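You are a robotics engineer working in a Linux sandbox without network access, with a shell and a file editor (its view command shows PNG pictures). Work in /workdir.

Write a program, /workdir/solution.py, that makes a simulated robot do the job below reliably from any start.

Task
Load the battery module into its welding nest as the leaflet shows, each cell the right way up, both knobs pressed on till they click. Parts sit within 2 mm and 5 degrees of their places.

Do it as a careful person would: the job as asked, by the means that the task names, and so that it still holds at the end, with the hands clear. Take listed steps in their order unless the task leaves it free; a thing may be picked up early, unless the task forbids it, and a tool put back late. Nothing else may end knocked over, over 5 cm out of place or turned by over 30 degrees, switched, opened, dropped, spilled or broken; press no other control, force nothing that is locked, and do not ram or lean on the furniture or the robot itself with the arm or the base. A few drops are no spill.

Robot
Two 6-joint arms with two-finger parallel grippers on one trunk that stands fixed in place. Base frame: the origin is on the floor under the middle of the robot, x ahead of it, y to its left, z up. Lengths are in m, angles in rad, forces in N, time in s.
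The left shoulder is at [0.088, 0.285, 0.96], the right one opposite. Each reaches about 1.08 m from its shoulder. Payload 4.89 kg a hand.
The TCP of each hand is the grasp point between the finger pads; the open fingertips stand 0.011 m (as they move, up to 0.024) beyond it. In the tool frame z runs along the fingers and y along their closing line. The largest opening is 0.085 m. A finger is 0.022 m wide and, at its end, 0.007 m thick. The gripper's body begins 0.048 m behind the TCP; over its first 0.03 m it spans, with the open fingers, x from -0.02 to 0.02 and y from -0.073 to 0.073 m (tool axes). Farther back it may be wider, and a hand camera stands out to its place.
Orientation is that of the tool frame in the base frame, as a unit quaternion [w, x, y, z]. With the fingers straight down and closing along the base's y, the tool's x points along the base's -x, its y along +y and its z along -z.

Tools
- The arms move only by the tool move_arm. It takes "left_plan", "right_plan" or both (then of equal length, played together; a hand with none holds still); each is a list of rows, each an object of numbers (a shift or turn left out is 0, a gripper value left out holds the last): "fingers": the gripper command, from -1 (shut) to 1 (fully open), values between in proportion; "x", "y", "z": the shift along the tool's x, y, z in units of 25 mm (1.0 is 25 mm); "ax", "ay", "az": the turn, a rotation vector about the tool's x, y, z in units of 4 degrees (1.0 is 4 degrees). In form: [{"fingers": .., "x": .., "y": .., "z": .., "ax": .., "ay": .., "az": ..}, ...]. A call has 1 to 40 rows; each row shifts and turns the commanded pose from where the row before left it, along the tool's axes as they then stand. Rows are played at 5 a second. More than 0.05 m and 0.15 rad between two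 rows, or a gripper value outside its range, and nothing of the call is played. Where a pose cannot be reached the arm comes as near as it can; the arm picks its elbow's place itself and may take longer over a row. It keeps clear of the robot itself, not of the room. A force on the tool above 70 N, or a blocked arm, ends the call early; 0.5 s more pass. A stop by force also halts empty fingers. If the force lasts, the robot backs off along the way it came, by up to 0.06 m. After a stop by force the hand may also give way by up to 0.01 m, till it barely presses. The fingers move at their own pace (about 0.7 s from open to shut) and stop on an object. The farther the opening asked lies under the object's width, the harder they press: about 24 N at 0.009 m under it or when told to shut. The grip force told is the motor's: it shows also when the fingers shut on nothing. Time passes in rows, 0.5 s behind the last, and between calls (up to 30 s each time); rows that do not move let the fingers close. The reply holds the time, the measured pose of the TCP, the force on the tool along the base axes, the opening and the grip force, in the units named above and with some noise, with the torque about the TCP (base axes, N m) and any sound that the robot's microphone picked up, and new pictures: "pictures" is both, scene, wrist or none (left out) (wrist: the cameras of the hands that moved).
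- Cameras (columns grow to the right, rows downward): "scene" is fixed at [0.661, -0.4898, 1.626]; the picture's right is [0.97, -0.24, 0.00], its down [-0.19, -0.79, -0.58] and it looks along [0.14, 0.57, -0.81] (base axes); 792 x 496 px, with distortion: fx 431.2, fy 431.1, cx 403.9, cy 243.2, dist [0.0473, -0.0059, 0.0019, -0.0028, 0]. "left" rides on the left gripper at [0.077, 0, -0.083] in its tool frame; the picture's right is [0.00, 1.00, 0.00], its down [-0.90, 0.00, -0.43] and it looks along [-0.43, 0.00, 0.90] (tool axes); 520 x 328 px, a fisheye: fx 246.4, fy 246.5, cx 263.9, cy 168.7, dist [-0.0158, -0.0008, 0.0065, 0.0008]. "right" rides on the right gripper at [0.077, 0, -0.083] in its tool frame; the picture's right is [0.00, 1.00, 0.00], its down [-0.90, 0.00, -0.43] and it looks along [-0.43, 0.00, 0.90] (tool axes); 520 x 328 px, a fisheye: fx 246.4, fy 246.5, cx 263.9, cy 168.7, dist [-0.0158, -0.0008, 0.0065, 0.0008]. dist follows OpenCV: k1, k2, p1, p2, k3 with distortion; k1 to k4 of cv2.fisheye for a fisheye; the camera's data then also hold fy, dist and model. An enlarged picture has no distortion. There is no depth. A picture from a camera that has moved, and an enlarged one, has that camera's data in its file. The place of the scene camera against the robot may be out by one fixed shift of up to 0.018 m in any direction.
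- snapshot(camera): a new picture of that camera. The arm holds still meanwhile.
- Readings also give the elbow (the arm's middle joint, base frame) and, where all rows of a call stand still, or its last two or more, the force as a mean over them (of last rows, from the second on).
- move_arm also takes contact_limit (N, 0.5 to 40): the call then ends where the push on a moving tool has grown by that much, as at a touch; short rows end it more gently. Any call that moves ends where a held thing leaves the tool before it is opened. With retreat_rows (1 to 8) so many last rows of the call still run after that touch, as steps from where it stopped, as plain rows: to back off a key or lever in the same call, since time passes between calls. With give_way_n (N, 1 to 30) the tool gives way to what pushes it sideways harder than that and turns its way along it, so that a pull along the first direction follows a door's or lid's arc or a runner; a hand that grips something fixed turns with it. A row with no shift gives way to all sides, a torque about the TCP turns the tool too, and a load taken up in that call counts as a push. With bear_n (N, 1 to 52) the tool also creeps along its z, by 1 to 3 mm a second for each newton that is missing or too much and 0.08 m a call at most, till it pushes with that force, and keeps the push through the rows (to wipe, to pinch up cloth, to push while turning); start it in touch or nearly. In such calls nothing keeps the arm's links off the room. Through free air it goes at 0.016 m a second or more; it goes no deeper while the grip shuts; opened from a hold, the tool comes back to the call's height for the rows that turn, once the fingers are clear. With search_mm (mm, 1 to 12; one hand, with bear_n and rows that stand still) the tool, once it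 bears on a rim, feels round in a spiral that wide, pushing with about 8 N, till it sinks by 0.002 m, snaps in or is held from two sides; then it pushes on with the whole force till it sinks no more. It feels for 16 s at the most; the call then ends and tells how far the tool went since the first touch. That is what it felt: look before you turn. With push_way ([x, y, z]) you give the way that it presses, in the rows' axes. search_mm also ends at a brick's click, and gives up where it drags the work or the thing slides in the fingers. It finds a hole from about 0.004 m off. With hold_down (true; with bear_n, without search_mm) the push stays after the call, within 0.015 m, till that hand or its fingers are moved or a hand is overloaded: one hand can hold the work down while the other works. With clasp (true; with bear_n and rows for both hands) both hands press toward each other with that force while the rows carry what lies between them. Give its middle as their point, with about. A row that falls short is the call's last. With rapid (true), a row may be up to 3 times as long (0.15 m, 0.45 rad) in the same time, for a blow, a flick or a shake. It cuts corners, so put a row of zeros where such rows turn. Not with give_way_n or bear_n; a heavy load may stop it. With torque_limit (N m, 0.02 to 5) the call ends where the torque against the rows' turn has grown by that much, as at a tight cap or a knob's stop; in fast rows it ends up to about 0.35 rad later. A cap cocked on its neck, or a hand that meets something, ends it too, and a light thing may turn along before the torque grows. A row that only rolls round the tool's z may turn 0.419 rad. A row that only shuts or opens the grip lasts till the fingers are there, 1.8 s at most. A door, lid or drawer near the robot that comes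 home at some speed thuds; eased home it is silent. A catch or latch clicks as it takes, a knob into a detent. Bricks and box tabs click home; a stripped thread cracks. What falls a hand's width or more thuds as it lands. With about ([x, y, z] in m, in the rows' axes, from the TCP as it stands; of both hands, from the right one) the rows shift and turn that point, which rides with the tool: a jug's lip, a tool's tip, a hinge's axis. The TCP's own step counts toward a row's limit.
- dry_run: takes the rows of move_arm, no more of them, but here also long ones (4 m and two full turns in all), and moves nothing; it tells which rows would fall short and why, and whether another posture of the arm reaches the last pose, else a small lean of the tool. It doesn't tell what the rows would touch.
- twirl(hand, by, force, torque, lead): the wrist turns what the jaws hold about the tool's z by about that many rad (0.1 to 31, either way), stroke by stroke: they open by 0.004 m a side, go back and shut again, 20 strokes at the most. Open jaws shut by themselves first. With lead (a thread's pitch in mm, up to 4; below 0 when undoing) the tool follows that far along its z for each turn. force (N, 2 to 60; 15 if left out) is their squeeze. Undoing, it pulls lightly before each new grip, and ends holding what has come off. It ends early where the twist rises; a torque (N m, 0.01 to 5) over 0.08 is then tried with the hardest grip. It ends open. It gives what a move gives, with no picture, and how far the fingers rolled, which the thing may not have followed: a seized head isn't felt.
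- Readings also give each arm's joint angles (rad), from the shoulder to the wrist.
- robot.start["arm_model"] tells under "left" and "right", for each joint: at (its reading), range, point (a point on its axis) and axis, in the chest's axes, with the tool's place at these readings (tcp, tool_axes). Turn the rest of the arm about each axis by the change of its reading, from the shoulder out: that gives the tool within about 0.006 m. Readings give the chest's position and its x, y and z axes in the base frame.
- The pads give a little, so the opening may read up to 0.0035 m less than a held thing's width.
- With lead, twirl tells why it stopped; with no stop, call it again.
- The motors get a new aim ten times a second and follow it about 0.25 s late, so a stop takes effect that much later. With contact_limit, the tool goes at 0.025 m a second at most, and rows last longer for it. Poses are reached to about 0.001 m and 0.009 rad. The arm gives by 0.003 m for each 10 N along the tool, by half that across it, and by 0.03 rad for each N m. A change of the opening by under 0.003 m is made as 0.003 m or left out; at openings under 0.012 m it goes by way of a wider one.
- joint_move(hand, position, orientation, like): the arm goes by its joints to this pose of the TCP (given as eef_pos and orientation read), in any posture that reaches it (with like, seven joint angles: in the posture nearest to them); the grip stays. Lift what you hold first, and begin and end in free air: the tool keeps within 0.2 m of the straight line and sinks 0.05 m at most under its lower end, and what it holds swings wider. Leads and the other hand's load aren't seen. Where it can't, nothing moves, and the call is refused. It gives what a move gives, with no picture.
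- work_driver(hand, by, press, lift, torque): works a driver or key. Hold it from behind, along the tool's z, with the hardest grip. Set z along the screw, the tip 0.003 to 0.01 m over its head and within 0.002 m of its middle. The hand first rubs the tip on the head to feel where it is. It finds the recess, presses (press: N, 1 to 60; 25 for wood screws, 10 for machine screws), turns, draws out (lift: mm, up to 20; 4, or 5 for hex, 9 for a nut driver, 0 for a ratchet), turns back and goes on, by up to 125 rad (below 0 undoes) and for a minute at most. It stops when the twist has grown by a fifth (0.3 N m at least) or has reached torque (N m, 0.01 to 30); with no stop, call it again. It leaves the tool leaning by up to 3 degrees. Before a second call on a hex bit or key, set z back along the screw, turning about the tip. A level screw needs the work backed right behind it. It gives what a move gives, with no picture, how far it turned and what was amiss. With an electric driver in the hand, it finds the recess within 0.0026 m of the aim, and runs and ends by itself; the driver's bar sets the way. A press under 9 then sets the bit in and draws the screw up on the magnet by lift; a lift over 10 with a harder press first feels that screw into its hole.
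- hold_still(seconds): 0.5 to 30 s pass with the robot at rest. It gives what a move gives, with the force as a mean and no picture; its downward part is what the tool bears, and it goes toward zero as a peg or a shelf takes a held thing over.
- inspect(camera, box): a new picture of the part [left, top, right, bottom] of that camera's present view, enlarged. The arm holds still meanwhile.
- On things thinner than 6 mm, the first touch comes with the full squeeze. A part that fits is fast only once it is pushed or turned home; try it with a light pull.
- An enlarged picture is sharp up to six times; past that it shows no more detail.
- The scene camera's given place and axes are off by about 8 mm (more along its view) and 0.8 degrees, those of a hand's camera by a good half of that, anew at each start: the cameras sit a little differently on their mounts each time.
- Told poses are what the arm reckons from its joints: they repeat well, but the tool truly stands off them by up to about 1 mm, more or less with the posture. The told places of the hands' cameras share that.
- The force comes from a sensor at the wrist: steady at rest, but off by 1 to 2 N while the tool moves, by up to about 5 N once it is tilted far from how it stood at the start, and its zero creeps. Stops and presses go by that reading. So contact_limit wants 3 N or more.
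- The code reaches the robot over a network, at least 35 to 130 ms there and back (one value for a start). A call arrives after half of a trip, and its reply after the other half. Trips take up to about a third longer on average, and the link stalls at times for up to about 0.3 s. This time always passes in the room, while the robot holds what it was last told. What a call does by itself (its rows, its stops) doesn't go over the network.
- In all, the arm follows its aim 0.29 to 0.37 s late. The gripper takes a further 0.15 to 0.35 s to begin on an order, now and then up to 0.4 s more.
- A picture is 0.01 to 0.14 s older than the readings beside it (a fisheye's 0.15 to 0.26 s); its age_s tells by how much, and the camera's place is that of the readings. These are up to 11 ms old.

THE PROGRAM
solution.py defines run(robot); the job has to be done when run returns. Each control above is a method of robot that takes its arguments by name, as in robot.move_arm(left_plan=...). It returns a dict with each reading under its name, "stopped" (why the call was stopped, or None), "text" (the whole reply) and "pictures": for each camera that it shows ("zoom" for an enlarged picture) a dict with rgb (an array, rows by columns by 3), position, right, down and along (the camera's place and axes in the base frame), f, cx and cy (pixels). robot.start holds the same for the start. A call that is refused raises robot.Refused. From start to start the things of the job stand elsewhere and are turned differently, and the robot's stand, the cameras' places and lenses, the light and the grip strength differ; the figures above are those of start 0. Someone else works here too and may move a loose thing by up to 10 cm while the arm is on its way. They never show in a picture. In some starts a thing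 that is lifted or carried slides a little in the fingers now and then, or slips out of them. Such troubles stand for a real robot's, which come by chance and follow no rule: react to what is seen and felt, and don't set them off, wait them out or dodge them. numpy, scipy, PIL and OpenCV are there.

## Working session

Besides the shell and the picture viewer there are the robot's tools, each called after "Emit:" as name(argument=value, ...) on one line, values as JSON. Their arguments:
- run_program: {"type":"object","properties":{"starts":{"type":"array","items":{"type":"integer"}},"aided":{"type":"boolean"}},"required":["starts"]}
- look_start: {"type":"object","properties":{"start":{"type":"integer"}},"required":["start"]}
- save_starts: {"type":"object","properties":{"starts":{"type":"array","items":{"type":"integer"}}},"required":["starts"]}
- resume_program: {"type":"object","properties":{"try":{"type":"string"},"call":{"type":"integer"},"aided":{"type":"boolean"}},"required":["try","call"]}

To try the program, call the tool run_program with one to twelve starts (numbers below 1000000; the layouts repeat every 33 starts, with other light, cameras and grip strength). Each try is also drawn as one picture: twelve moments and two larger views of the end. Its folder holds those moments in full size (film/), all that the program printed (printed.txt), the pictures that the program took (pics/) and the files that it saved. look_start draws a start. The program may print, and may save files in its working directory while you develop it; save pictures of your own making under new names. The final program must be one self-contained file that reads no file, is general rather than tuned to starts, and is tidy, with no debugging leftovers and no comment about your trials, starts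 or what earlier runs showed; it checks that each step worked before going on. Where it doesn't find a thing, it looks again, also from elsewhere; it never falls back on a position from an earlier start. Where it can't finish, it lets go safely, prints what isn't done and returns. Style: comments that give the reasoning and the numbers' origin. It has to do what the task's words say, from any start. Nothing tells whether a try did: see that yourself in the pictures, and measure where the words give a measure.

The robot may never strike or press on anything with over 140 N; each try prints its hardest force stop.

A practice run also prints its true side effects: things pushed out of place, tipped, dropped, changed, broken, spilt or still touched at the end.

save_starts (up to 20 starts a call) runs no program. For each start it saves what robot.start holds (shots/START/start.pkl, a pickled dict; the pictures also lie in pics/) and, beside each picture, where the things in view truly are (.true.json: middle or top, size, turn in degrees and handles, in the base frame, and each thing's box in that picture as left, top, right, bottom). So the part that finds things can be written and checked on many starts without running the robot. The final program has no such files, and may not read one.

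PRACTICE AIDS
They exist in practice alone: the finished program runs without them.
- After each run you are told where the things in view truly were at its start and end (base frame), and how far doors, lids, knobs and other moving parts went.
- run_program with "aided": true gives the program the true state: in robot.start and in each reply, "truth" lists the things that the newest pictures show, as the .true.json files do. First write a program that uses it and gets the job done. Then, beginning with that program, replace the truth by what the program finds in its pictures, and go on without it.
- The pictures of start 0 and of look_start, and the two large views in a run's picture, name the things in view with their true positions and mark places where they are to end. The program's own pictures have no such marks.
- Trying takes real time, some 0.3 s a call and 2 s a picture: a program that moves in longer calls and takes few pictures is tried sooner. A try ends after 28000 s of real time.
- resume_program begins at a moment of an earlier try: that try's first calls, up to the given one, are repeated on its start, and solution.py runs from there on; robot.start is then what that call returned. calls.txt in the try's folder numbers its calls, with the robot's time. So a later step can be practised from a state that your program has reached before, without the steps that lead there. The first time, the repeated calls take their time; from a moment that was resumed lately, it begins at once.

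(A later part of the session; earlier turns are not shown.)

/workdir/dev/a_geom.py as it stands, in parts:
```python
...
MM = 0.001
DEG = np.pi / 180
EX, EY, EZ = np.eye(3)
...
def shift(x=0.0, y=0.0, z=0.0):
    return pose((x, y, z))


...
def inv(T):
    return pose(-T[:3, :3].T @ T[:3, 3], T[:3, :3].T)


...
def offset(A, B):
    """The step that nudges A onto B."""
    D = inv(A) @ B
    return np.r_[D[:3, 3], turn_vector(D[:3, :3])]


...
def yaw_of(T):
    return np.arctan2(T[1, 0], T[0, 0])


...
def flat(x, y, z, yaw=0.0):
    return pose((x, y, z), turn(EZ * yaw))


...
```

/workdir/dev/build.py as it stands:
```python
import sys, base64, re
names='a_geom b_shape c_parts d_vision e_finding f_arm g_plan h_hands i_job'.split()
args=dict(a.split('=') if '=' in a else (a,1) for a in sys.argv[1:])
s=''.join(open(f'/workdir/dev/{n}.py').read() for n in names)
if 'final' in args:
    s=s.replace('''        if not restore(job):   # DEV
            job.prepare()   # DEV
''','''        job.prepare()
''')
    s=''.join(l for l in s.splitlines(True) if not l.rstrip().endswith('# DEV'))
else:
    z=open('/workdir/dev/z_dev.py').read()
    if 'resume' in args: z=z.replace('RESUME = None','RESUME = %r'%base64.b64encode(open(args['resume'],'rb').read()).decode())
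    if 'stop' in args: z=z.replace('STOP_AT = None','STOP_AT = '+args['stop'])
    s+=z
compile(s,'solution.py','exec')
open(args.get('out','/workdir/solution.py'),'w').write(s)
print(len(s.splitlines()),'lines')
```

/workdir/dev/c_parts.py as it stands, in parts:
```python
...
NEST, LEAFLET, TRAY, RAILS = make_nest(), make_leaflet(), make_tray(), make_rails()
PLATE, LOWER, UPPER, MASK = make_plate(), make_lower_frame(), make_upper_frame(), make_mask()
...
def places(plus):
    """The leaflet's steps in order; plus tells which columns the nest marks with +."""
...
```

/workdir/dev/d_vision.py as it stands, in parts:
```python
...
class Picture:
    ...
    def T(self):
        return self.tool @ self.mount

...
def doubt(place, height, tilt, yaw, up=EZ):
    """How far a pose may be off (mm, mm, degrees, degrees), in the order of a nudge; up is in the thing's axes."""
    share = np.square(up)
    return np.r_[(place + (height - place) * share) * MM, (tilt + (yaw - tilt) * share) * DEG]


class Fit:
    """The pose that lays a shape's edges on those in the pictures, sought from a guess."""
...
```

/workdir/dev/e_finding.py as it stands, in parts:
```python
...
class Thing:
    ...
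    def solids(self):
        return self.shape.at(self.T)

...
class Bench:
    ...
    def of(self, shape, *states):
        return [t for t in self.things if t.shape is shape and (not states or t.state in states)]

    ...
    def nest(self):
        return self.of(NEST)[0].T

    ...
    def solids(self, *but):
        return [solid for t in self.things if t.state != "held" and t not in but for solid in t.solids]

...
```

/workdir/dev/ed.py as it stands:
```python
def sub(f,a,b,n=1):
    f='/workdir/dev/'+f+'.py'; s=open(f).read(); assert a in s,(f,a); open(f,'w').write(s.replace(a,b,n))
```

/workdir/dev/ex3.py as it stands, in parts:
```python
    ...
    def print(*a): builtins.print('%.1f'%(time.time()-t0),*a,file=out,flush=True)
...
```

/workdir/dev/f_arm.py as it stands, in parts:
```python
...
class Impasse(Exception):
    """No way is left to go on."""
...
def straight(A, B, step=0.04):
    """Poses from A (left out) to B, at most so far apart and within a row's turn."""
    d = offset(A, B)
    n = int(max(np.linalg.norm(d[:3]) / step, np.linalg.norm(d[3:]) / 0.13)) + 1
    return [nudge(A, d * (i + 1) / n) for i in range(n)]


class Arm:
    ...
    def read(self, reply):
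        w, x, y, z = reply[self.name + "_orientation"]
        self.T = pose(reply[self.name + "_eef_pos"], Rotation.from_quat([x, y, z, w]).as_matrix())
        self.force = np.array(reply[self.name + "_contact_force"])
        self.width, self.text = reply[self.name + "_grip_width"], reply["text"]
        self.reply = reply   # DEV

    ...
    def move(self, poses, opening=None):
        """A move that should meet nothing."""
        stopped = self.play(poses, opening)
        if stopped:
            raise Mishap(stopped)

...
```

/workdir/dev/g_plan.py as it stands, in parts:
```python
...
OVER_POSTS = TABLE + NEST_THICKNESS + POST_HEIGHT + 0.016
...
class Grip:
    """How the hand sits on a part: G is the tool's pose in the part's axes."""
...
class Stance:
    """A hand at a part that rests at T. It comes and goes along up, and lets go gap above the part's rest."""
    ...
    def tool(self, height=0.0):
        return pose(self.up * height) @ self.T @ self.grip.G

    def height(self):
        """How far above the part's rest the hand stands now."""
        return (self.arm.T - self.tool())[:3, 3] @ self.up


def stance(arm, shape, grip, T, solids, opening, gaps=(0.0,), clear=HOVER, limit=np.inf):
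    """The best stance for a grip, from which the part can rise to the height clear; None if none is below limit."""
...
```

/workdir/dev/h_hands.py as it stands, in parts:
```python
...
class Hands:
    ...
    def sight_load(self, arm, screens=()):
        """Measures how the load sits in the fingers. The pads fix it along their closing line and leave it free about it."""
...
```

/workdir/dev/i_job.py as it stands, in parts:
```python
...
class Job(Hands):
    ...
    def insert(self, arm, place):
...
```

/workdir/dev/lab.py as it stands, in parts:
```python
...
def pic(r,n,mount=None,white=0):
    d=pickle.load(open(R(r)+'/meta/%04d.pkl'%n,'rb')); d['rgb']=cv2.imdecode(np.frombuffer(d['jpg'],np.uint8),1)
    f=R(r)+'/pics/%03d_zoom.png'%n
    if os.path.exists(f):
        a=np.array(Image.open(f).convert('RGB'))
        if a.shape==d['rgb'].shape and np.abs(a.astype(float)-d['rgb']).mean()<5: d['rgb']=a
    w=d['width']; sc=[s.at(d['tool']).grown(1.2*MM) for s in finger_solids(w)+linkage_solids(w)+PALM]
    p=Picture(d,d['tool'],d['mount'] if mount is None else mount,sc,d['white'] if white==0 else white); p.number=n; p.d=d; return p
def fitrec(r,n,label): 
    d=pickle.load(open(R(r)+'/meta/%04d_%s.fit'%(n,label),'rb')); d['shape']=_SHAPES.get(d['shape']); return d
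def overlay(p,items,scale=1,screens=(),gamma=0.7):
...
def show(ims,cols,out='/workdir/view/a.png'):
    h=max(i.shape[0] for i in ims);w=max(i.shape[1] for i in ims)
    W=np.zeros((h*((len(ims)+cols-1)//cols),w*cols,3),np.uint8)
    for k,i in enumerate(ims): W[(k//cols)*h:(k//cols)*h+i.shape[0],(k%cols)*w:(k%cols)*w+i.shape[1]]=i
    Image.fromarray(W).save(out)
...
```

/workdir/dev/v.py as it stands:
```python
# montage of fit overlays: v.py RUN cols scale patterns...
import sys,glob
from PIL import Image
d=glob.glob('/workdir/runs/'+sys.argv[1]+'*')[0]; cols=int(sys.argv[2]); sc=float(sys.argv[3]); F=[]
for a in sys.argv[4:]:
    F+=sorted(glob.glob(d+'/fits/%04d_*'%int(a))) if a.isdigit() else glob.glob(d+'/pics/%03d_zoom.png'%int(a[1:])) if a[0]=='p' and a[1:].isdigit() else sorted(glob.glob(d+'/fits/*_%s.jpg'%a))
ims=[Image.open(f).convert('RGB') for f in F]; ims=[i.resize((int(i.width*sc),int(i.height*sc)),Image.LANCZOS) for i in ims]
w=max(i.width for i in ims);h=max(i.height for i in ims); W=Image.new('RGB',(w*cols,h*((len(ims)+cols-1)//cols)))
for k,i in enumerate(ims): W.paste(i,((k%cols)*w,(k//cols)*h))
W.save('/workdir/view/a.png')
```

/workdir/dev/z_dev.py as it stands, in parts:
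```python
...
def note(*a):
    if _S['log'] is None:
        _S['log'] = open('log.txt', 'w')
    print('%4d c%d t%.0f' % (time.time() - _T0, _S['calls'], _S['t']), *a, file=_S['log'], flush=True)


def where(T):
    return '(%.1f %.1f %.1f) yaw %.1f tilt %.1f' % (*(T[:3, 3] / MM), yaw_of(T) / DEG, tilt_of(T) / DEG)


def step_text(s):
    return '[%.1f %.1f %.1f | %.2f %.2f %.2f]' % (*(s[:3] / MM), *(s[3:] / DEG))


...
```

```bash
cd /workdir; awk '/=== checkpoint/{f=1} f' runs/014_start29/log.txt | grep -v "found\|^ *[0-9]* c[0-9]* t[0-9]*    [lr] " | cut -c1-215 | head -60
```

```text
  87 c41 t77 === checkpoint insulating plate
  91 c41 t77 fetch terminal bus bar (909.7 -37.2 740.0) yaw 16.0 tilt 0.0 right G(1 -0 30) pitch -20 heading -164 open 36 gap 0.0 cost 1.14+0.21
  96 c43 t84 fit sight terminal bus bar score 0.64 merit 0.60 n 53 moved [-0.0 0.6 0.1 | 0.03 0.01 -2.29] err [0.4 0.3 0.7 | 0.40 0.40 0.68] (909.6 -36.7 740.1) yaw 13.7 tilt 0.0 pics [43]
 104 c46 t94 set down (716.0 -120.0 740.0) yaw -0.9 tilt 0.0 right G(1 -0 30) pitch -20 heading 179 open 36 gap 0.0 cost 1.14+0.39
 109 c48 t97 fit load terminal bus bar score 0.95 merit 0.76 n 37 moved [0.4 0.0 -0.2 | -0.03 6.28 0.01] err [1.2 0.3 0.7 | 0.49 1.48 0.54] (716.5 -119.5 827.5) yaw -1.0 tilt 6.1 pics [48]
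 118 c52 t107 fit sight terminal bus bar score 0.81 merit 0.76 n 53 moved [0.2 0.6 0.2 | -0.01 -0.00 -0.07] err [0.4 0.3 0.7 | 0.40 0.40 0.71] (716.3 -119.3 740.2) yaw -1.0 tilt 0.0 pics [52]
 118 c52 t107 === checkpoint insulating plate
 127 c54 t114 fit stack stack score 0.88 merit 0.85 n 312 moved [0.5 -0.5 0.2 | -0.00 0.00 0.07] err [0.2 0.1 0.5 | 0.05 0.05 0.09] (834.9 -40.5 755.8) yaw -90.8 tilt 0.0 pics [54]
 127 c54 t114 fetch insulating plate (736.1 -309.9 750.4) yaw -90.0 tilt 0.4 right G(8 0 22) pitch 10 heading 90 open 68 gap 0.0 cost 0.84+0.34
 129 c56 t116 fit sight insulating plate score 1.00 merit 1.00 n 161 moved [0.4 -1.2 -0.3 | -0.40 -0.15 -0.75] err [0.2 0.1 0.5 | 1.40 0.41 0.09] (734.9 -310.3 750.1) yaw -90.8 tilt 0.1 pics [56]
 138 c59 t126 put insulating plate right G(8 0 22) pitch 10 heading 89 open 68 gap 2.0 cost 0.84+1.61
 144 c61 t129 fit load insulating plate score 1.00 merit 0.75 n 91 moved [0.6 -0.0 -0.5 | 0.00 -0.34 0.04] err [0.2 0.1 0.5 | 0.59 0.58 0.13] (835.9 -40.5 877.9) yaw 89.3 tilt 0.2 pics [61]
 149 c63 t135 height 93.1 gap 2.0 off [1.1 0.2 0.2 | 0.22 -0.26 0.11]
 153 c65 t136 fit load insulating plate score 0.92 merit 0.68 n 89 moved [-0.4 0.0 0.0 | 0.01 6.54 0.11] err [0.3 0.1 0.6 | 0.59 0.71 0.15] (834.3 -40.0 854.5) yaw 88.6 tilt 6.6 pics [65]
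 153 c65 t136 MISHAP insulating plate the insulating plate has slid too far in the fingers
 153 c65 t136 set down (636.0 -100.0 740.0) yaw 89.1 tilt 0.0 right G(5 -0 23) pitch 16 heading 89 open 68 gap 0.0 cost 0.00+0.26
 159 c67 t140 fit load insulating plate score 1.00 merit 0.74 n 90 moved [-0.0 0.0 0.1 | 0.02 0.39 -0.01] err [0.3 0.1 0.6 | 0.58 0.65 0.14] (636.5 -103.3 829.3) yaw 89.2 tilt 0.3 pics [67]
 169 c71 t149 fit sight insulating plate score 1.00 merit 1.00 n 163 moved [0.7 0.4 -0.1 | 0.20 0.05 0.17] err [0.3 0.1 0.5 | 1.43 0.50 0.09] (635.6 -99.2 739.9) yaw 89.3 tilt 0.2 pics [71]
 200 c88 t173 === checkpoint insulating plate
 225 c91 t196 fit stack stack score 0.93 merit 0.87 n 236 moved [0.5 -1.0 0.1 | -0.00 -0.00 -0.02] err [0.2 0.1 0.5 | 0.05 0.05 0.12] (834.5 -40.5 755.8) yaw -90.9 tilt 0.0 pics [91]
 225 c91 t196 fetch insulating plate (636.8 -98.8 742.5) yaw -90.5 tilt 5.1 right G(18 0 22) pitch 11 heading -91 open 68 gap 0.0 cost 1.09+0.75
 230 c93 t202 fit sight insulating plate score 0.95 merit 0.95 n 159 moved [0.3 -0.3 -3.1 | -0.92 1.45 -0.32] err [0.2 0.1 0.6 | 2.52 0.50 0.09] (636.8 -99.2 739.5) yaw -90.7 tilt 4.0 pics [93]
 230 c93 t202 === checkpoint insulating plate
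 239 c95 t209 fit side terminal bus bar score 1.00 merit 1.00 n 66 moved [-1.7 0.5 0.1 | -0.02 -0.09 -0.17] err [0.5 0.2 0.6 | 0.38 0.33 0.55] (713.5 -120.3 740.1) yaw -0.9 tilt 0.1 pics [95]
 239 c95 t209 certainty 0.35714287
 239 c95 t209 === checkpoint insulating plate
 242 c95 t209 fetch terminal bus bar (713.5 -120.3 740.1) yaw -0.9 tilt 0.1 right G(11 -11 28) pitch 0 heading -91 open 12 gap 0.0 cost 0.33+0.47
 247 c97 t215 fit sight terminal bus bar score 0.98 merit 0.98 n 66 moved [1.3 0.8 0.0 | 0.02 -0.03 0.14] err [0.1 0.3 0.7 | 0.39 0.38 0.47] (714.8 -119.5 740.2) yaw -0.8 tilt 0.1 pics [97]
 255 c100 t224 set down (756.0 160.0 740.0) yaw -90.9 tilt 0.0 right G(11 -11 28) pitch 0 heading 179 open 12 gap 0.0 cost 0.33+1.69
 259 c102 t228 fit load terminal bus bar score 1.00 merit 0.48 n 23 moved [-0.0 0.6 0.2 | -0.82 0.01 -0.07] err [0.3 1.3 2.0 | 4.38 0.60 0.55] (756.8 160.3 828.2) yaw -91.1 tilt 0.6 pics [102]
 271 c106 t238 fit sight terminal bus bar score 1.00 merit 1.00 n 66 moved [0.9 -0.1 0.2 | -0.00 0.01 -0.33] err [0.1 0.3 0.6 | 0.37 0.38 0.47] (755.9 159.2 740.2) yaw -91.3 tilt 0.0 pics [106]
 271 c106 t238 === checkpoint insulating plate
 283 c109 t250 fit side bridge bus bar score 0.94 merit 0.91 n 82 moved [-1.8 3.0 0.5 | 0.02 0.15 0.46] err [0.5 0.1 0.6 | 0.36 0.29 0.42] (643.0 46.5 740.5) yaw 64.9 tilt 0.1 pics [109]
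 283 c109 t250 certainty 0.17049305
 283 c109 t250 === checkpoint insulating plate
 286 c109 t250 fetch bridge bus bar (643.0 46.5 740.5) yaw 64.9 tilt 0.1 left G(-0 0 28) pitch 0 heading 155 open 17 gap 0.0 cost 0.00+0.38
 292 c111 t256 fit sight bridge bus bar score 0.97 merit 0.96 n 89 moved [0.8 -0.1 0.2 | -0.05 0.05 -0.06] err [0.1 0.2 0.5 | 0.35 0.36 0.32] (643.5 47.2 740.7) yaw 64.9 tilt 0.2 pics [111]
 301 c114 t266 set down (656.0 100.0 740.0) yaw 89.1 tilt 0.0 left G(-0 0 28) pitch 0 heading 179 open 17 gap 0.0 cost 0.00+0.41
 305 c116 t267 fit load bridge bus bar score 0.97 merit 0.71 n 60 moved [0.1 0.0 -0.5 | 0.91 -0.03 -0.23] err [0.1 0.4 0.5 | 1.20 0.52 0.39] (655.6 100.2 827.2) yaw 89.0 tilt 1.1 pics [116]
 316 c120 t277 fit sight bridge bus bar score 0.96 merit 0.95 n 89 moved [-0.4 -0.4 0.3 | -0.01 0.00 -0.04] err [0.1 0.3 0.5 | 0.37 0.38 0.38] (656.4 99.6 740.3) yaw 89.0 tilt 0.0 pics [120]
 316 c120 t277 === checkpoint insulating plate
 333 c122 t288 fit side upper cell frame score 0.86 merit 0.81 n 285 moved [-0.8 -1.2 -2.1 | 0.36 1.24 0.07] err [0.3 0.1 0.4 | 0.63 0.21 0.11] (735.7 26.3 740.3) yaw 86.9 tilt 0.2 pics [122]
 334 c122 t288 certainty 0.415244
 334 c122 t288 === checkpoint insulating plate
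 341 c122 t288 fetch upper cell frame (735.7 26.3 740.3) yaw 86.9 tilt 0.2 right G(-0 -0 21) pitch -0 heading -93 open 68 gap 0.0 cost 0.00+0.51
 354 c125 t304 fit sight upper cell frame score 0.96 merit 0.84 n 231 moved [0.7 -0.9 0.2 | -0.22 0.22 -0.73] err [0.1 0.2 0.4 | 0.91 0.25 0.12] (736.6 27.0 740.5) yaw 86.2 tilt 0.2 pics [125]
 365 c128 t314 set down (736.0 -420.0 740.0) yaw -0.9 tilt 0.0 right G(-0 -0 21) pitch 0 heading 179 open 68 gap 0.0 cost 0.00+0.24
 373 c130 t318 fit load upper cell frame score 0.88 merit 0.64 n 143 moved [0.9 0.0 -0.2 | 0.02 -0.32 -0.12] err [0.1 0.2 0.2 | 0.49 0.33 0.18] (738.7 -420.3 826.6) yaw -0.9 tilt 0.7 pics [130]
 388 c134 t328 fit sight upper cell frame score 0.99 merit 0.86 n 231 moved [-0.5 0.3 0.3 | -0.02 0.01 -0.07] err [0.1 0.2 0.4 | 0.88 0.25 0.11] (735.5 -419.6 740.3) yaw -1.0 tilt 0.0 pics [134]
 388 c134 t328 IMPASSE too many tries
```

```bash
cd /workdir && for r in 013 014; do grep "mount\|fit pads\|fit nest\|found nest" runs/${r}_start29/log.txt | cut -c1-235; done; awk '/c59 t126 put/{f=1} /MISHAP/{f=0} f' runs/014_start29/log.txt | cut -c1-330; python3 dev/v.py 014 4 0.62 nest
```

```text
   8 c5 t6 fit pads pads score 0.95 merit 0.95 n 256 moved [3.7 0.1 -0.4 | -0.16 -0.14 -0.28] err [0.3 0.2 0.2 | 0.45 0.30 0.70] (0.1 -0.4 3.7) yaw 154.1 tilt 90.1 pics [3, 5]
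  15 c10 t14 fit pads pads score 1.00 merit 1.00 n 256 moved [-4.1 0.2 3.7 | 0.31 -0.23 -0.07] err [0.2 0.2 0.2 | 0.46 0.28 0.69] (0.2 3.7 -4.1) yaw 105.7 tilt 90.2 pics [8, 10]
  47 c28 t39 found nest (836.8 -38.8 755.2) yaw -89.9 tilt 0.0 score 0.72 merit 0.72 sure inf
  76 c34 t60 fit nest nest score 0.84 merit 0.84 n 956 moved [1.1 -1.9 0.7 | 0.00 -0.00 -0.22] err [0.1 0.1 0.3 | 0.05 0.04 0.06] (834.9 -40.0 755.7) yaw -90.1 tilt 0.0 pics [30, 32, 34]
  76 c34 t60 mount left [-3.7 -1.3 3.6 | 0.14 -0.11 -0.31] change [0.1 0.1 -0.1 | 0.07 -0.03 0.07] nest (834.8 -40.0 755.7) yaw -90.2 tilt 0.0
  76 c34 t60 fit nest nest score 0.86 merit 0.85 n 956 moved [0.0 -0.2 -0.0 | 0.01 0.00 -0.10] err [0.0 0.0 0.0 | 0.01 0.01 0.01] (834.8 -40.0 755.7) yaw -90.2 tilt 0.0 pics [30, 32, 34]
  90 c41 t74 fit nest nest score 0.76 merit 0.76 n 961 moved [-0.3 0.9 0.7 | -0.01 -0.00 0.05] err [0.1 0.1 0.4 | 0.05 0.05 0.06] (835.6 -39.7 755.7) yaw -90.2 tilt 0.0 pics [37, 39, 41]
  90 c41 t74 mount right [1.5 2.6 -3.6 | 0.45 -0.41 0.33] change [0.7 0.3 -0.1 | 0.17 -0.21 0.24] nest (835.3 -39.9 755.9) yaw -90.3 tilt 0.0
  90 c41 t74 fit nest nest score 0.89 merit 0.88 n 960 moved [0.2 -0.4 0.1 | -0.01 0.00 -0.14] err [0.0 0.0 0.0 | 0.01 0.01 0.01] (835.3 -39.9 755.9) yaw -90.3 tilt 0.0 pics [37, 39, 41]
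   7 c5 t6 fit pads pads score 0.95 merit 0.95 n 256 moved [3.7 0.1 -0.4 | -0.14 -0.13 -0.28] err [0.3 0.2 0.2 | 0.45 0.30 0.70] (0.1 -0.4 3.7) yaw 154.6 tilt 90.1 pics [3, 5]
  15 c10 t14 fit pads pads score 1.00 merit 1.00 n 256 moved [-4.1 0.2 3.7 | 0.31 -0.24 -0.06] err [0.2 0.2 0.2 | 0.46 0.28 0.69] (0.2 3.7 -4.1) yaw 104.9 tilt 90.2 pics [8, 10]
  43 c28 t40 found nest (837.2 -39.3 755.1) yaw -89.9 tilt 0.0 score 0.73 merit 0.73 sure inf
  73 c34 t63 fit nest nest score 0.86 merit 0.85 n 956 moved [0.6 -2.2 0.1 | 0.00 0.01 -0.31] err [0.1 0.1 0.3 | 0.05 0.04 0.06] (835.0 -39.9 755.1) yaw -90.2 tilt 0.0 pics [30, 32, 34]
  73 c34 t63 mount left [-3.6 -1.4 3.7 | 0.09 -0.13 -0.32] change [0.2 0.0 -0.0 | 0.02 -0.04 0.06] nest (834.9 -39.9 755.1) yaw -90.3 tilt 0.0
  74 c34 t63 fit nest nest score 0.86 merit 0.85 n 956 moved [-0.0 -0.1 -0.1 | 0.00 0.01 -0.09] err [0.0 0.0 0.0 | 0.01 0.01 0.01] (834.9 -39.9 755.1) yaw -90.3 tilt 0.0 pics [30, 32, 34]
  86 c41 t77 fit nest nest score 0.71 merit 0.71 n 961 moved [-0.6 1.2 0.8 | 0.01 0.01 0.19] err [0.1 0.1 0.4 | 0.05 0.05 0.08] (836.1 -39.3 755.8) yaw -90.1 tilt 0.0 pics [37, 39, 41]
  87 c41 t77 mount right [2.5 2.5 -3.5 | 0.47 -0.76 0.71] change [1.8 0.3 -0.0 | 0.19 -0.58 0.64] nest (835.5 -40.0 755.6) yaw -90.9 tilt 0.0
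  87 c41 t77 fit nest nest score 0.89 merit 0.88 n 961 moved [0.7 -0.6 -0.2 | -0.01 -0.00 -0.80] err [0.0 0.0 0.0 | 0.01 0.01 0.01] (835.5 -40.0 755.6) yaw -90.9 tilt 0.0 pics [37, 39, 41]
 138 c59 t126 put insulating plate right G(8 0 22) pitch 10 heading 89 open 68 gap 2.0 cost 0.84+1.61
 142 c60 t129    r 13r  (835.9 -33.4 900.1) err [-0.5 0.9 -0.3 | -0.16 -0.18 -0.13] F [-0.6, -0.1, -1.4] M [0.04, -0.08, -0.02] w 56.0 25.3  
 144 c61 t129 fit load insulating plate score 1.00 merit 0.75 n 91 moved [0.6 -0.0 -0.5 | 0.00 -0.34 0.04] err [0.2 0.1 0.5 | 0.59 0.58 0.13] (835.9 -40.5 877.9) yaw 89.3 tilt 0.2 pics [61]
 145 c62 t131    r 5r {'contact_limit': 4} (835.4 -32.9 890.1) err [0.4 0.4 -0.0 | -0.32 0.16 -0.10] F [0.1, 0.1, -1.2] M [0.01, 0.0, 0.0] w 56.0 25.5  
 149 c63 t135    r 36r {'contact_limit': 8} (835.2 -32.2 871.1) err [16.4 0.2 -89.6 | 0.22 -0.26 0.11] F [0.3, 1.4, 0.2] M [-0.1, -0.05, 0.0] w 56.0 26.2 stopped in row 16 (right hand): the force on the tool changed by as much as was asked; the commanded pose now lies on the row's line, as far along as the tool got STOP
 149 c63 t135 height 93.1 gap 2.0 off [1.1 0.2 0.2 | 0.22 -0.26 0.11]
 151 c64 t136    r 6r {'contact_limit': 4} (834.5 -32.4 876.6) err [-2.0 -0.5 17.3 | -0.15 -0.09 0.65] F [1.4, 2.5, -1.6] M [0.0, -0.08, -0.13] w 56.0 25.9 stopped in row 4 (right hand): the force on the tool changed by as much as was asked; the commanded pose now lies on the row's line, as far along as the tool got STOP
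 153 c65 t136 fit load insulating plate score 0.92 merit 0.68 n 89 moved [-0.4 0.0 0.0 | 0.01 6.54 0.11] err [0.3 0.1 0.6 | 0.59 0.71 0.15] (834.3 -40.0 854.5) yaw 88.6 tilt 6.6 pics [65]
```

View /workdir/view/a.png

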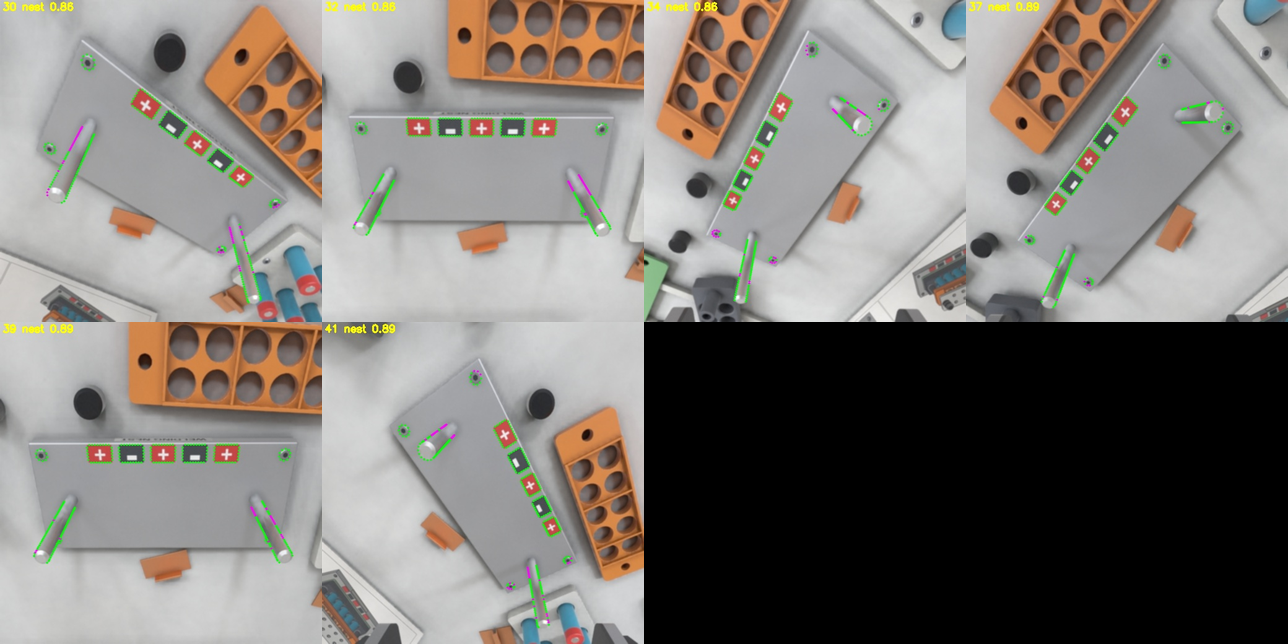

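```bash
cd /workdir && export OPENBLAS_NUM_THREADS=1 && cat > dev/u6.py <<'E'
exec(open('/workdir/dev/lab.py').read())
N=fitrec(14,54,'stack')['T']
ims=[]
for n in (54,61,65):
    p=pic(14,n); items=[(NEST,N)]+([(PLATE,fitrec(14,n,'load')['T'])] if n>54 else [])
    ims.append(overlay(p,items,1.0)); print(p.image.shape)
show(ims,3)
E
python3 dev/u6.py; grep -A8 "put insulating" runs/013_start29/log.txt | cut -c1-250
```

```text
(520, 520, 3)
(520, 520, 3)
(520, 520, 3)
 114 c48 t97 put insulating plate right G(8 0 22) pitch 10 heading 90 open 68 gap 2.0 cost 0.84+2.00
 121 c49 t104    r 29r  (834.2 -31.9 901.5) err [0.5 -1.2 -0.9 | 0.05 0.39 -0.41] F [-0.1, 0.1, -0.9] M [0.01, -0.01, 0.0] w 56.0 25.6  
 123 c50 t104 fit load insulating plate score 1.00 merit 0.74 n 89 moved [0.4 0.0 -0.2 | -0.01 -0.13 0.18] err [0.2 0.1 0.5 | 0.59 0.61 0.14] (834.2 -38.9 879.6) yaw 90.3 tilt 0.5 pics [50]
 126 c51 t106    r 5r {'contact_limit': 4} (835.0 -32.7 889.6) err [0.1 -0.2 0.2 | -0.07 -0.05 0.21] F [-0.1, -0.2, -0.7] M [0.03, -0.01, 0.0] w 56.0 25.8  
 137 c52 t114    r 36r {'contact_limit': 8} (835.2 -33.3 780.7) err [-0.3 0.1 -1.0 | -0.04 0.11 -0.11] F [1.8, 3.1, 0.1] M [0.05, -0.06, -0.11] w 56.0 25.6  
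 137 c52 t114 height 3.0 gap 2.0 off [-0.5 0.1 -0.1 | -0.04 0.11 -0.11]
 139 c53 t115    r 1r  (834.6 -34.2 779.9) err [-1.0 -0.6 0.6 | 0.15 -0.33 0.09] F [-0.3, 0.0, -0.3] M [0.01, -0.03, 0.0] w 62.4 0.2  
 141 c54 t117    r 8r  (834.7 -34.3 901.0) err [-0.1 0.1 -0.3 | 0.00 0.00 0.00] F [-0.3, 0.0, -0.9] M [0.02, -0.04, -0.02] w 62.4 0.0  
 141 c55 t117 fit seated insulating plate score 0.92 merit 0.88 n 146 moved [-0.2 -0.0 -0.3 | -0.02 0.03 -0.04] err [0.3 0.1 0.6 | 1.17 0.52 0.10] (835.1 -40.3 755.6) yaw 89.6 tilt 0.0 pics [55]
```

View /workdir/view/a.png

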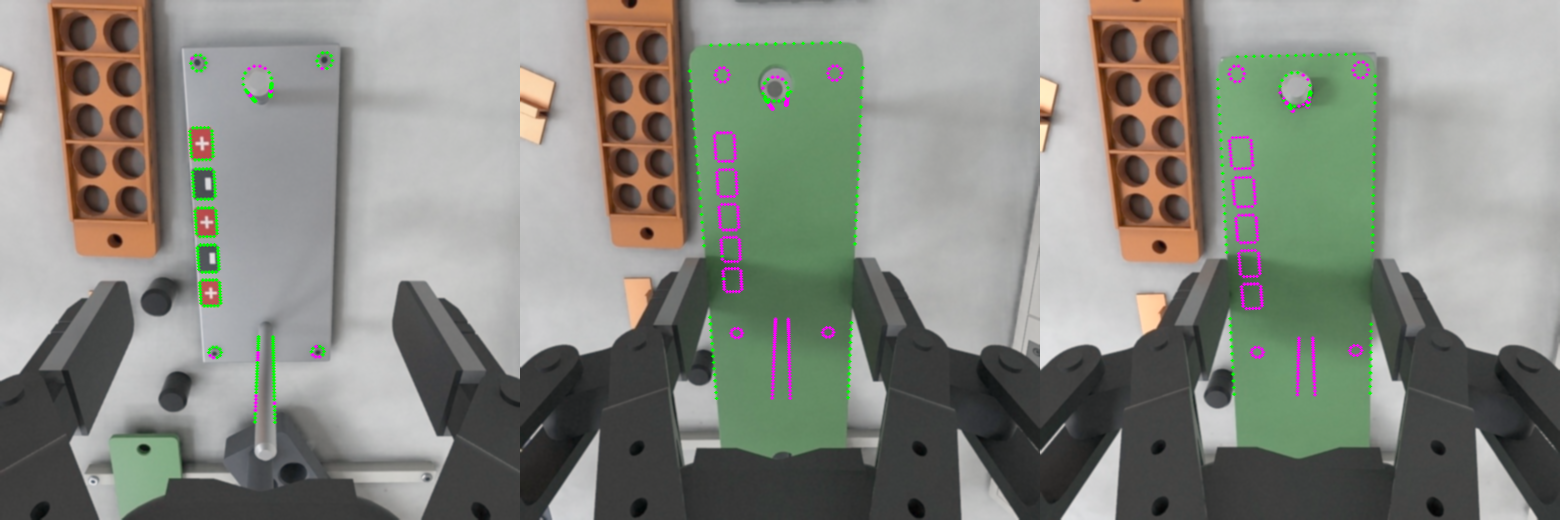

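```bash
cd /workdir && export OPENBLAS_NUM_THREADS=1 && cat > dev/u6.py <<'E'
exec(open('/workdir/dev/lab.py').read())
m13=pic(13,50).mount; m14=pic(14,61).mount
for name,m in (('013',m13),('014',m14)):
    p=pic(14,54,m); g=fitrec(14,54,'stack'); f=Fit(NEST,g['T'],[p],doubt(3,0.7,0.05,2),2*MM); print(name,'nest',where(f.T),f.score)
    p=pic(14,56,m); g=fitrec(14,56,'sight'); f=Fit(PLATE,g['T'],[p],doubt(3,1,0.1,2),2*MM); print(name,'plate on rails',where(f.T),f.score)
    for r,n in ((14,61),(14,67),(13,50)):
        p=pic(r,n,m); g=fitrec(r,n,'load'); f=Fit(PLATE,g['guess'],[p],doubt(3,0.5,0.6,5,EY),2*MM,start=g['T']); print(name,r,n,'plate',where(f.T),step_text(offset(g['guess'],f.T)),f.score,'tool',where(p.tool))
E
python3 dev/u6.py; awk '/c54 t114 fetch/{f=1} /c59 t126 put/{f=0} f' runs/014_start29/log.txt | cut -c1-250
```

```text
013 nest (835.3 -40.6 755.9) yaw -90.4 tilt 0.0 0.9032258064516129
013 plate on rails (735.3 -310.4 750.3) yaw -90.3 tilt 0.1 1.0
013 14 61 plate (835.9 -40.6 878.1) yaw 89.7 tilt 0.3 [0.5 0.0 -0.4 | -0.01 -0.36 0.47] 1.0 tool (835.9 -33.4 900.1) yaw 89.3 tilt 170.2
013 14 67 plate (636.5 -103.4 829.4) yaw 89.6 tilt 0.3 [-0.1 0.1 0.3 | -0.01 0.46 0.41] 1.0 tool (636.8 -98.4 852.0) yaw 89.0 tilt 163.4
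013 13 50 plate (834.2 -39.0 879.5) yaw 90.3 tilt 0.6 [0.4 -0.0 -0.2 | -0.01 -0.19 0.19] 1.0 tool (834.2 -31.9 901.5) yaw 90.1 tilt 169.6
014 nest (834.9 -40.4 756.0) yaw -90.8 tilt 0.0 0.8814102564102564
014 plate on rails (734.9 -310.3 750.1) yaw -90.8 tilt 0.1 1.0
014 14 61 plate (835.9 -40.5 878.0) yaw 89.3 tilt 0.3 [0.6 -0.0 -0.5 | -0.00 -0.37 0.04] 1.0 tool (835.9 -33.4 900.1) yaw 89.3 tilt 170.2
014 14 67 plate (636.6 -103.2 829.3) yaw 89.2 tilt 0.3 [0.0 0.0 0.2 | 0.01 0.45 0.00] 1.0 tool (636.8 -98.4 852.0) yaw 89.0 tilt 163.4
014 13 50 plate (834.2 -38.8 879.4) yaw 89.8 tilt 0.6 [0.6 -0.0 -0.4 | 0.00 -0.19 -0.23] 1.0 tool (834.2 -31.9 901.5) yaw 90.1 tilt 169.6
 127 c54 t114 fetch insulating plate (736.1 -309.9 750.4) yaw -90.0 tilt 0.4 right G(8 0 22) pitch 10 heading 90 open 68 gap 0.0 cost 0.84+0.34
 128 c55 t116    r 8r  (735.2 -302.5 850.3) err [-0.2 -0.2 -0.5 | -0.07 0.06 -0.17] F [-0.4, 0.6, -0.6] M [-0.05, -0.06, -0.01] w 68.5 0.0  
 129 c56 t116 fit sight insulating plate score 1.00 merit 1.00 n 161 moved [0.4 -1.2 -0.3 | -0.40 -0.15 -0.75] err [0.2 0.1 0.5 | 1.40 0.41 0.09] (734.9 -310.3 750.1) yaw -90.8 tilt 0.1 pics [56]
 132 c57 t122    r 21r {'contact_limit': 4} (735.2 -303.4 772.1) err [-0.7 0.2 -0.4 | -0.10 -0.29 0.02] F [-0.2, 0.3, -0.2] M [-0.03, -0.03, 0.0] w 68.5 0.1  
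 134 c58 t124    r 1r  (735.5 -303.5 772.2) err [-0.1 0.3 -0.1 | 0.25 0.25 -0.06] F [-0.5, 0.3, -0.5] M [-0.03, -0.08, -0.02] w 56.0 26.0  
 138 c59 t126    r 8r  (734.2 -302.6 850.0) err [-0.0 -0.8 -0.1 | 0.15 -0.04 -0.04] F [-0.3, 0.6, -2.1] M [-0.04, -0.04, -0.04] w 56.0 25.9  
```

```bash
cd /workdir && export OPENBLAS_NUM_THREADS=1 && python3 - <<'E'
import sys; sys.path.insert(0,'/workdir/dev')
from ed import sub
sub('build',"    s+=z\n","    s+=z\n    if 'exp' in args: s+=open(args['exp']).read()\n")
exec(open('/workdir/dev/lab.py').read())
N=fitrec(14,54,'stack')['T']; f=fitrec(14,61,'load'); G=inv(f['T'])@pic(14,61).tool
open('/workdir/dev/x1.py','w').write('''
def _exp(self):
    arm=self.arms[0]; arm.nest=np.array(%r); th=self.bench.of(PLATE)[0]; th.state='held'; arm.load=th; arm.grip=Grip(np.array(%r),0.056,0.006)
    place=self.places[0]
    def wrench():
        r=arm.robot.move_arm(right_plan=[{}]*3); arm.read(r)
        return np.r_[np.array(r['right_contact_force'])@arm.nest[:3,:3],np.array(r['right_wrist_torque'])@arm.nest[:3,:3]]
    def err(put):
        h=put.height(); P=inv(put.T)@arm.T@inv(put.grip.G); return np.r_[P[:2,3]/MM,yaw_of(P)/DEG,h/MM-107]
    for dx,dy,a in ((0,0,0),(0,0,0.8),(0,0.8,0),(0,-0.8,0),(0,1.6,0),(1,0,0),(-1,0,0),(0,0,-0.6),(0,0,1.5),(0,0.6,0.45),(0,-0.6,0.45),(0,-1.2,0.9)):
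        self.sight_load(arm,self.bench.solids())
        put=stance(arm,PLATE,arm.grip,arm.nest@shift(z=0.107),[],0.06,clear=OVER_POSTS); put.T=put.T@shift(z=-0.107); base=Stance(arm,arm.grip,put.T,0,0,put.up,put.rise)
        put.T=put.T@flat(dx*MM,dy*MM,0,a*DEG)
        note('EXP',dx,dy,a,'flip',(inv(arm.nest)@put.T)[0,0]<0)
        for h in (112,110,109): arm.move(straight(arm.T,put.tool(h*MM),0.003))
        w0=wrench(); note('EXP   e',np.round(err(base),2))
        for h in (107,105,103):
            arm.move(straight(arm.T,put.tool(h*MM),0.001)); w=wrench()-w0
            note('EXP   e',np.round(err(base),2),'F',np.round(w[:3],1),'M',np.round(w[3:],2))
        arm.move(straight(arm.T,put.tool(0.115),0.003))
    raise Impasse('exp')
Job.work=_exp
np.set_printoptions(suppress=True)
'''%(N.tolist(),G.tolist()))
E
python3 dev/build.py resume=runs/014_start29/meta/0052.state exp=dev/x1.py; sed -n 58,63p runs/014_start29/calls.txt | cut -c1-150
```

```text
2052 lines
58 123.5 s move_arm
59 125.8 s move_arm
60 129.2 s move_arm
61 129.3 s inspect
62 131.1 s move_arm
63 134.9 s move_arm
```

Emit:
resume_program(try="014_start29", call=60)

```text
start 29: the program ran to its end; ended at 308 s after 144 calls; force stops 0; side effects: insulator is still touched; picture: runs/015_start29/film.png
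truly, at the start (base frame, m): insulating plate middle [0.735, -0.31, 0.752], turned -90.0 degrees; lower cell frame middle [0.869, -0.29, 0.779], turned 120.0 degrees; upper cell frame middle [0.736, 0.027, 0.748], turned 87.0 degrees; battery cell middle [0.828, 0.339, 0.775], turned -90.0 degrees; battery cell middle [1.005, 0.306, 0.775], turned 31.0 degrees; battery cell middle [0.828, 0.287, 0.775], turned -90.0 degrees; battery cell middle [0.933, 0.212, 0.775], turned 30.0 degrees; battery cell middle [0.828, 0.235, 0.775], turned -90.0 degrees; battery cell middle [0.882, 0.235, 0.775], turned -90.0 degrees; battery cell middle [0.828, 0.183, 0.775], turned -90.0 degrees; battery cell middle [0.882, 0.183, 0.775], turned -90.0 degrees; battery cell middle [0.828, 0.131, 0.775], turned -90.0 degrees; battery cell middle [0.882, 0.131, 0.775], turned -90.0 degrees; bridge bus bar middle [0.644, 0.047, 0.746], turned -115.0 degrees; bridge bus bar middle [0.943, 0.151, 0.746], turned -15.0 degrees; terminal bus bar middle [0.908, -0.038, 0.746], turned 15.0 degrees
truly, at the end (base frame, m): insulating plate middle [0.836, -0.04, 0.871], turned -89.0 degrees; lower cell frame middle [0.869, -0.29, 0.779], turned 120.0 degrees; upper cell frame middle [0.736, 0.027, 0.748], turned 87.0 degrees; battery cell middle [0.828, 0.339, 0.775], turned -90.0 degrees; battery cell middle [1.005, 0.306, 0.775], turned 31.0 degrees; battery cell middle [0.828, 0.287, 0.775], turned -90.0 degrees; battery cell middle [0.933, 0.212, 0.775], turned 30.0 degrees; battery cell middle [0.828, 0.235, 0.775], turned -90.0 degrees; battery cell middle [0.882, 0.235, 0.775], turned -90.0 degrees; battery cell middle [0.828, 0.183, 0.775], turned -90.0 degrees; battery cell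 middle [0.882, 0.183, 0.775], turned -90.0 degrees; battery cell middle [0.828, 0.131, 0.775], turned -90.0 degrees; battery cell middle [0.882, 0.131, 0.775], turned -90.0 degrees; bridge bus bar middle [0.644, 0.047, 0.746], turned -115.0 degrees; bridge bus bar middle [0.943, 0.151, 0.746], turned -15.0 degrees; terminal bus bar middle [0.714, -0.12, 0.746], turned 0.0 degrees
exp
```

```bash
cd /workdir; grep "EXP\|fit load" runs/015_start29/log.txt | sed 's/^ *[0-9]* c[0-9]* t[0-9]* //; s/insulating plate score//; s/err \[.*//; s/  */ /g' | cut -c1-130
```

```text
fit load 1.00 merit 0.76 n 92 moved [0.0 0.0 -0.0 | 0.01 -0.03 0.00] 
EXP 0 0 0 flip True
EXP e [ 0.1 -0.06 -0.02 1.68]
EXP e [-0.16 0.03 -0. 0.48] F [ 0.6 0.4 -0.4] M [-0.06 0.08 0. ]
EXP e [-0.21 0.04 -0.02 -2.12] F [0.3 0.1 0. ] M [-0. 0.04 0. ]
EXP e [ 0.4 0.12 -0.09 -4.42] F [0.5 2.3 0.2] M [ 0. -0.05 -0.05]
fit load 1.00 merit 0.76 n 92 moved [-0.0 -0.0 0.0 | 0.01 0.05 -0.01] 
EXP 0 0 0.8 flip True
EXP e [0.49 0.25 0.95 2.5 ]
EXP e [-0.36 -0.57 0.97 -0.1 ] F [-0.5 -0.7 0.3] M [ 0.09 -0.08 -0. ]
EXP e [-0.09 0.51 0.95 -1.8 ] F [-0.6 -0.2 0.3] M [ 0.02 -0.09 0.02]
EXP e [ 0.33 -0.09 0.38 -3.8 ] F [0.3 0.5 1.9] M [ 0.01 -0.07 -0.05]
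fit load 1.00 merit 0.76 n 92 moved [0.0 0.0 -0.0 | 0.00 -0.06 -0.01] 
EXP 0 0.8 0 flip True
EXP e [ 0.24 0.46 -0.12 2.19]
EXP e [-0.25 1.06 -0.2 -0.31] F [ 0.2 0.4 -0.1] M [-0.07 0.03 -0. ]
EXP e [-0.11 0.72 0.4 -2.41] F [ 0.4 -0.2 0.1] M [ 0.03 0.06 -0.01]
EXP e [-0.2 0.71 -0.17 -3.31] F [-0.3 0.6 1.6] M [ 0.07 0.06 -0.01]
fit load 1.00 merit 0.76 n 92 moved [-0.0 -0.0 0.0 | 0.01 0.01 -0.01] 
EXP 0 -0.8 0 flip True
EXP e [ 0. -0.2 -0.09 2.5 ]
EXP e [ 0.01 -0.7 -0.09 0.1 ] F [-0.1 -0. 0.2] M [-0.03 -0.02 -0. ]
EXP e [ 0.66 -1.52 -0.04 -2.1 ] F [-0.5 -0.4 0.3] M [-0.02 -0.02 0.04]
EXP e [-0.02 -0.85 -0.06 -3.5 ] F [-0.6 -0.2 0.2] M [-0.05 -0.02 0.04]
fit load 1.00 merit 0.75 n 91 moved [0.0 0.0 -0.0 | 0.00 -0.07 -0.00] 
EXP 0 1.6 0 flip True
EXP e [ 0.81 2.35 -0.09 2.61]
EXP e [-0.68 1.96 -0.04 0.01] F [-0.2 0.3 0.7] M [-0.04 -0.05 0.02]
EXP e [ 0.13 1.17 -0.04 -2.2 ] F [-0. -0. 0.3] M [ 0.01 -0.02 0.02]
EXP e [ 0.29 1.2 -0.01 -3.1 ] F [-0. 2.2 2.6] M [ 0.02 -0.05 0.06]
fit load 1.00 merit 0.75 n 91 moved [-0.0 -0.0 0.0 | 0.00 0.01 -0.01] 
EXP 1 0 0 flip True
EXP e [ 2.07 0.23 -0.04 1.72]
EXP e [ 0.38 -0.1 -0.04 0.02] F [-0.5 -0.2 -0. ] M [ 0.04 -0.06 -0.01]
EXP e [ 0.53 0.04 0.42 -1.68] F [-0.2 -0.5 -0.1] M [ 0.09 -0.01 0. ]
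EXP e [ 1.08 -0.12 -0.22 -3.28] F [2.5 0.3 1.6] M [-0.01 0.03 0. ]
fit load 1.00 merit 0.75 n 91 moved [0.0 -0.0 -0.0 | 0.00 -0.19 -0.01] 
EXP -1 0 0 flip True
EXP e [-0.87 -0.49 0.38 1.62]
EXP e [-1.62 0.07 -0.05 0.22] F [-0.3 -0. 0.1] M [ 0. -0.03 -0. ]
EXP e [-0.51 -0.31 -0.05 -2.28] F [-0.1 0.3 0.1] M [-0.03 0.01 -0.01]
EXP e [-0.52 0.2 -0.01 -3.18] F [-2.8 1.1 2.1] M [-0.05 0.09 0.03]
fit load 1.00 merit 0.75 n 91 moved [0.0 0.0 0.0 | 0.00 -0.00 -0.00] 
EXP 0 0 -0.6 flip True
EXP e [ 0.25 0.08 -0.54 1.83]
EXP e [ 0.36 -0.12 -0.54 0.13] F [-0.1 -0.3 0.1] M [ 0.04 -0.03 -0.01]
EXP e [-0.43 -0.15 -0.56 -2.37] F [-0. 0.2 0.5] M [-0.03 -0.02 -0.01]
EXP e [ 0.13 0.5 -0.45 -3.17] F [-0.1 1.1 2. ] M [ 0.06 -0.15 0.11]
fit load 1.00 merit 0.75 n 91 moved [-0.0 -0.0 0.0 | 0.00 0.07 -0.00] 
EXP 0 0 1.5 flip True
EXP e [ 0.06 -0.21 1.26 1.73]
EXP e [ 0.02 -0.23 1.4 0.03] F [ 0.2 -0.4 -0.1] M [ 0.05 0.02 -0.01]
EXP e [ 0. 1.17 1.75 -1.87] F [-0.9 0.2 1.4] M [-0. 0.05 -0.01]
EXP e [-0.17 -0.09 0.91 -2.97] F [-0.4 -1. 3.3] M [ 0.11 -0.02 -0.3 ]
fit load 1.00 merit 0.75 n 91 moved [0.0 -0.0 -0.0 | -0.00 -0.63 -0.02] 
EXP 0 0.6 0.45 flip True
EXP e [0.04 0.79 0.51 2.09]
EXP e [0.13 0.99 0.51 0.59] F [-0.2 0.3 -0.1] M [-0.04 -0.03 0.02]
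EXP e [ 0.07 0.72 0.45 -2.31] F [-0.3 0.1 -0.3] M [-0.01 -0.03 0.02]
EXP e [ 0.04 0.4 0.26 -3.51] F [-1.9 2.4 2.1] M [-0.02 0.09 -0.09]
fit load 1.00 merit 0.75 n 91 moved [-0.0 -0.0 0.0 | 0.00 -0.16 -0.01] 
EXP 0 -0.6 0.45 flip True
EXP e [0.04 0.01 0.98 1.93]
EXP e [-0.35 -0.7 0.42 0.03] F [ 0.2 -0.3 -0. ] M [ 0.06 0.02 -0.01]
EXP e [ 0.14 -0.15 0.39 -2.47] F [ 0. -0.1 -0.3] M [ 0.03 0.01 -0.01]
EXP e [-0.04 -0.96 0.47 -3.47] F [-0.1 -0.8 0.9] M [ 0.09 0.01 -0.01]
fit load 1.00 merit 0.75 n 91 moved [0.0 0.0 -0.0 | 0.01 -0.02 -0.01] 
EXP 0 -1.2 0.9 flip True
EXP e [-0.23 -1.13 0.87 1.41]
EXP e [-0.21 -1.24 1.47 0.51] F [-0.1 0.2 0. ] M [-0.02 -0.01 -0. ]
EXP e [ 0.51 -1.52 0.47 -1.6 ] F [0.2 0.2 0.2] M [-0.04 0.02 0.01]
EXP e [-0.24 -0.85 0.8 -3.09] F [-0.7 0.4 2.9] M [-0.13 -0.09 -0.13]
```

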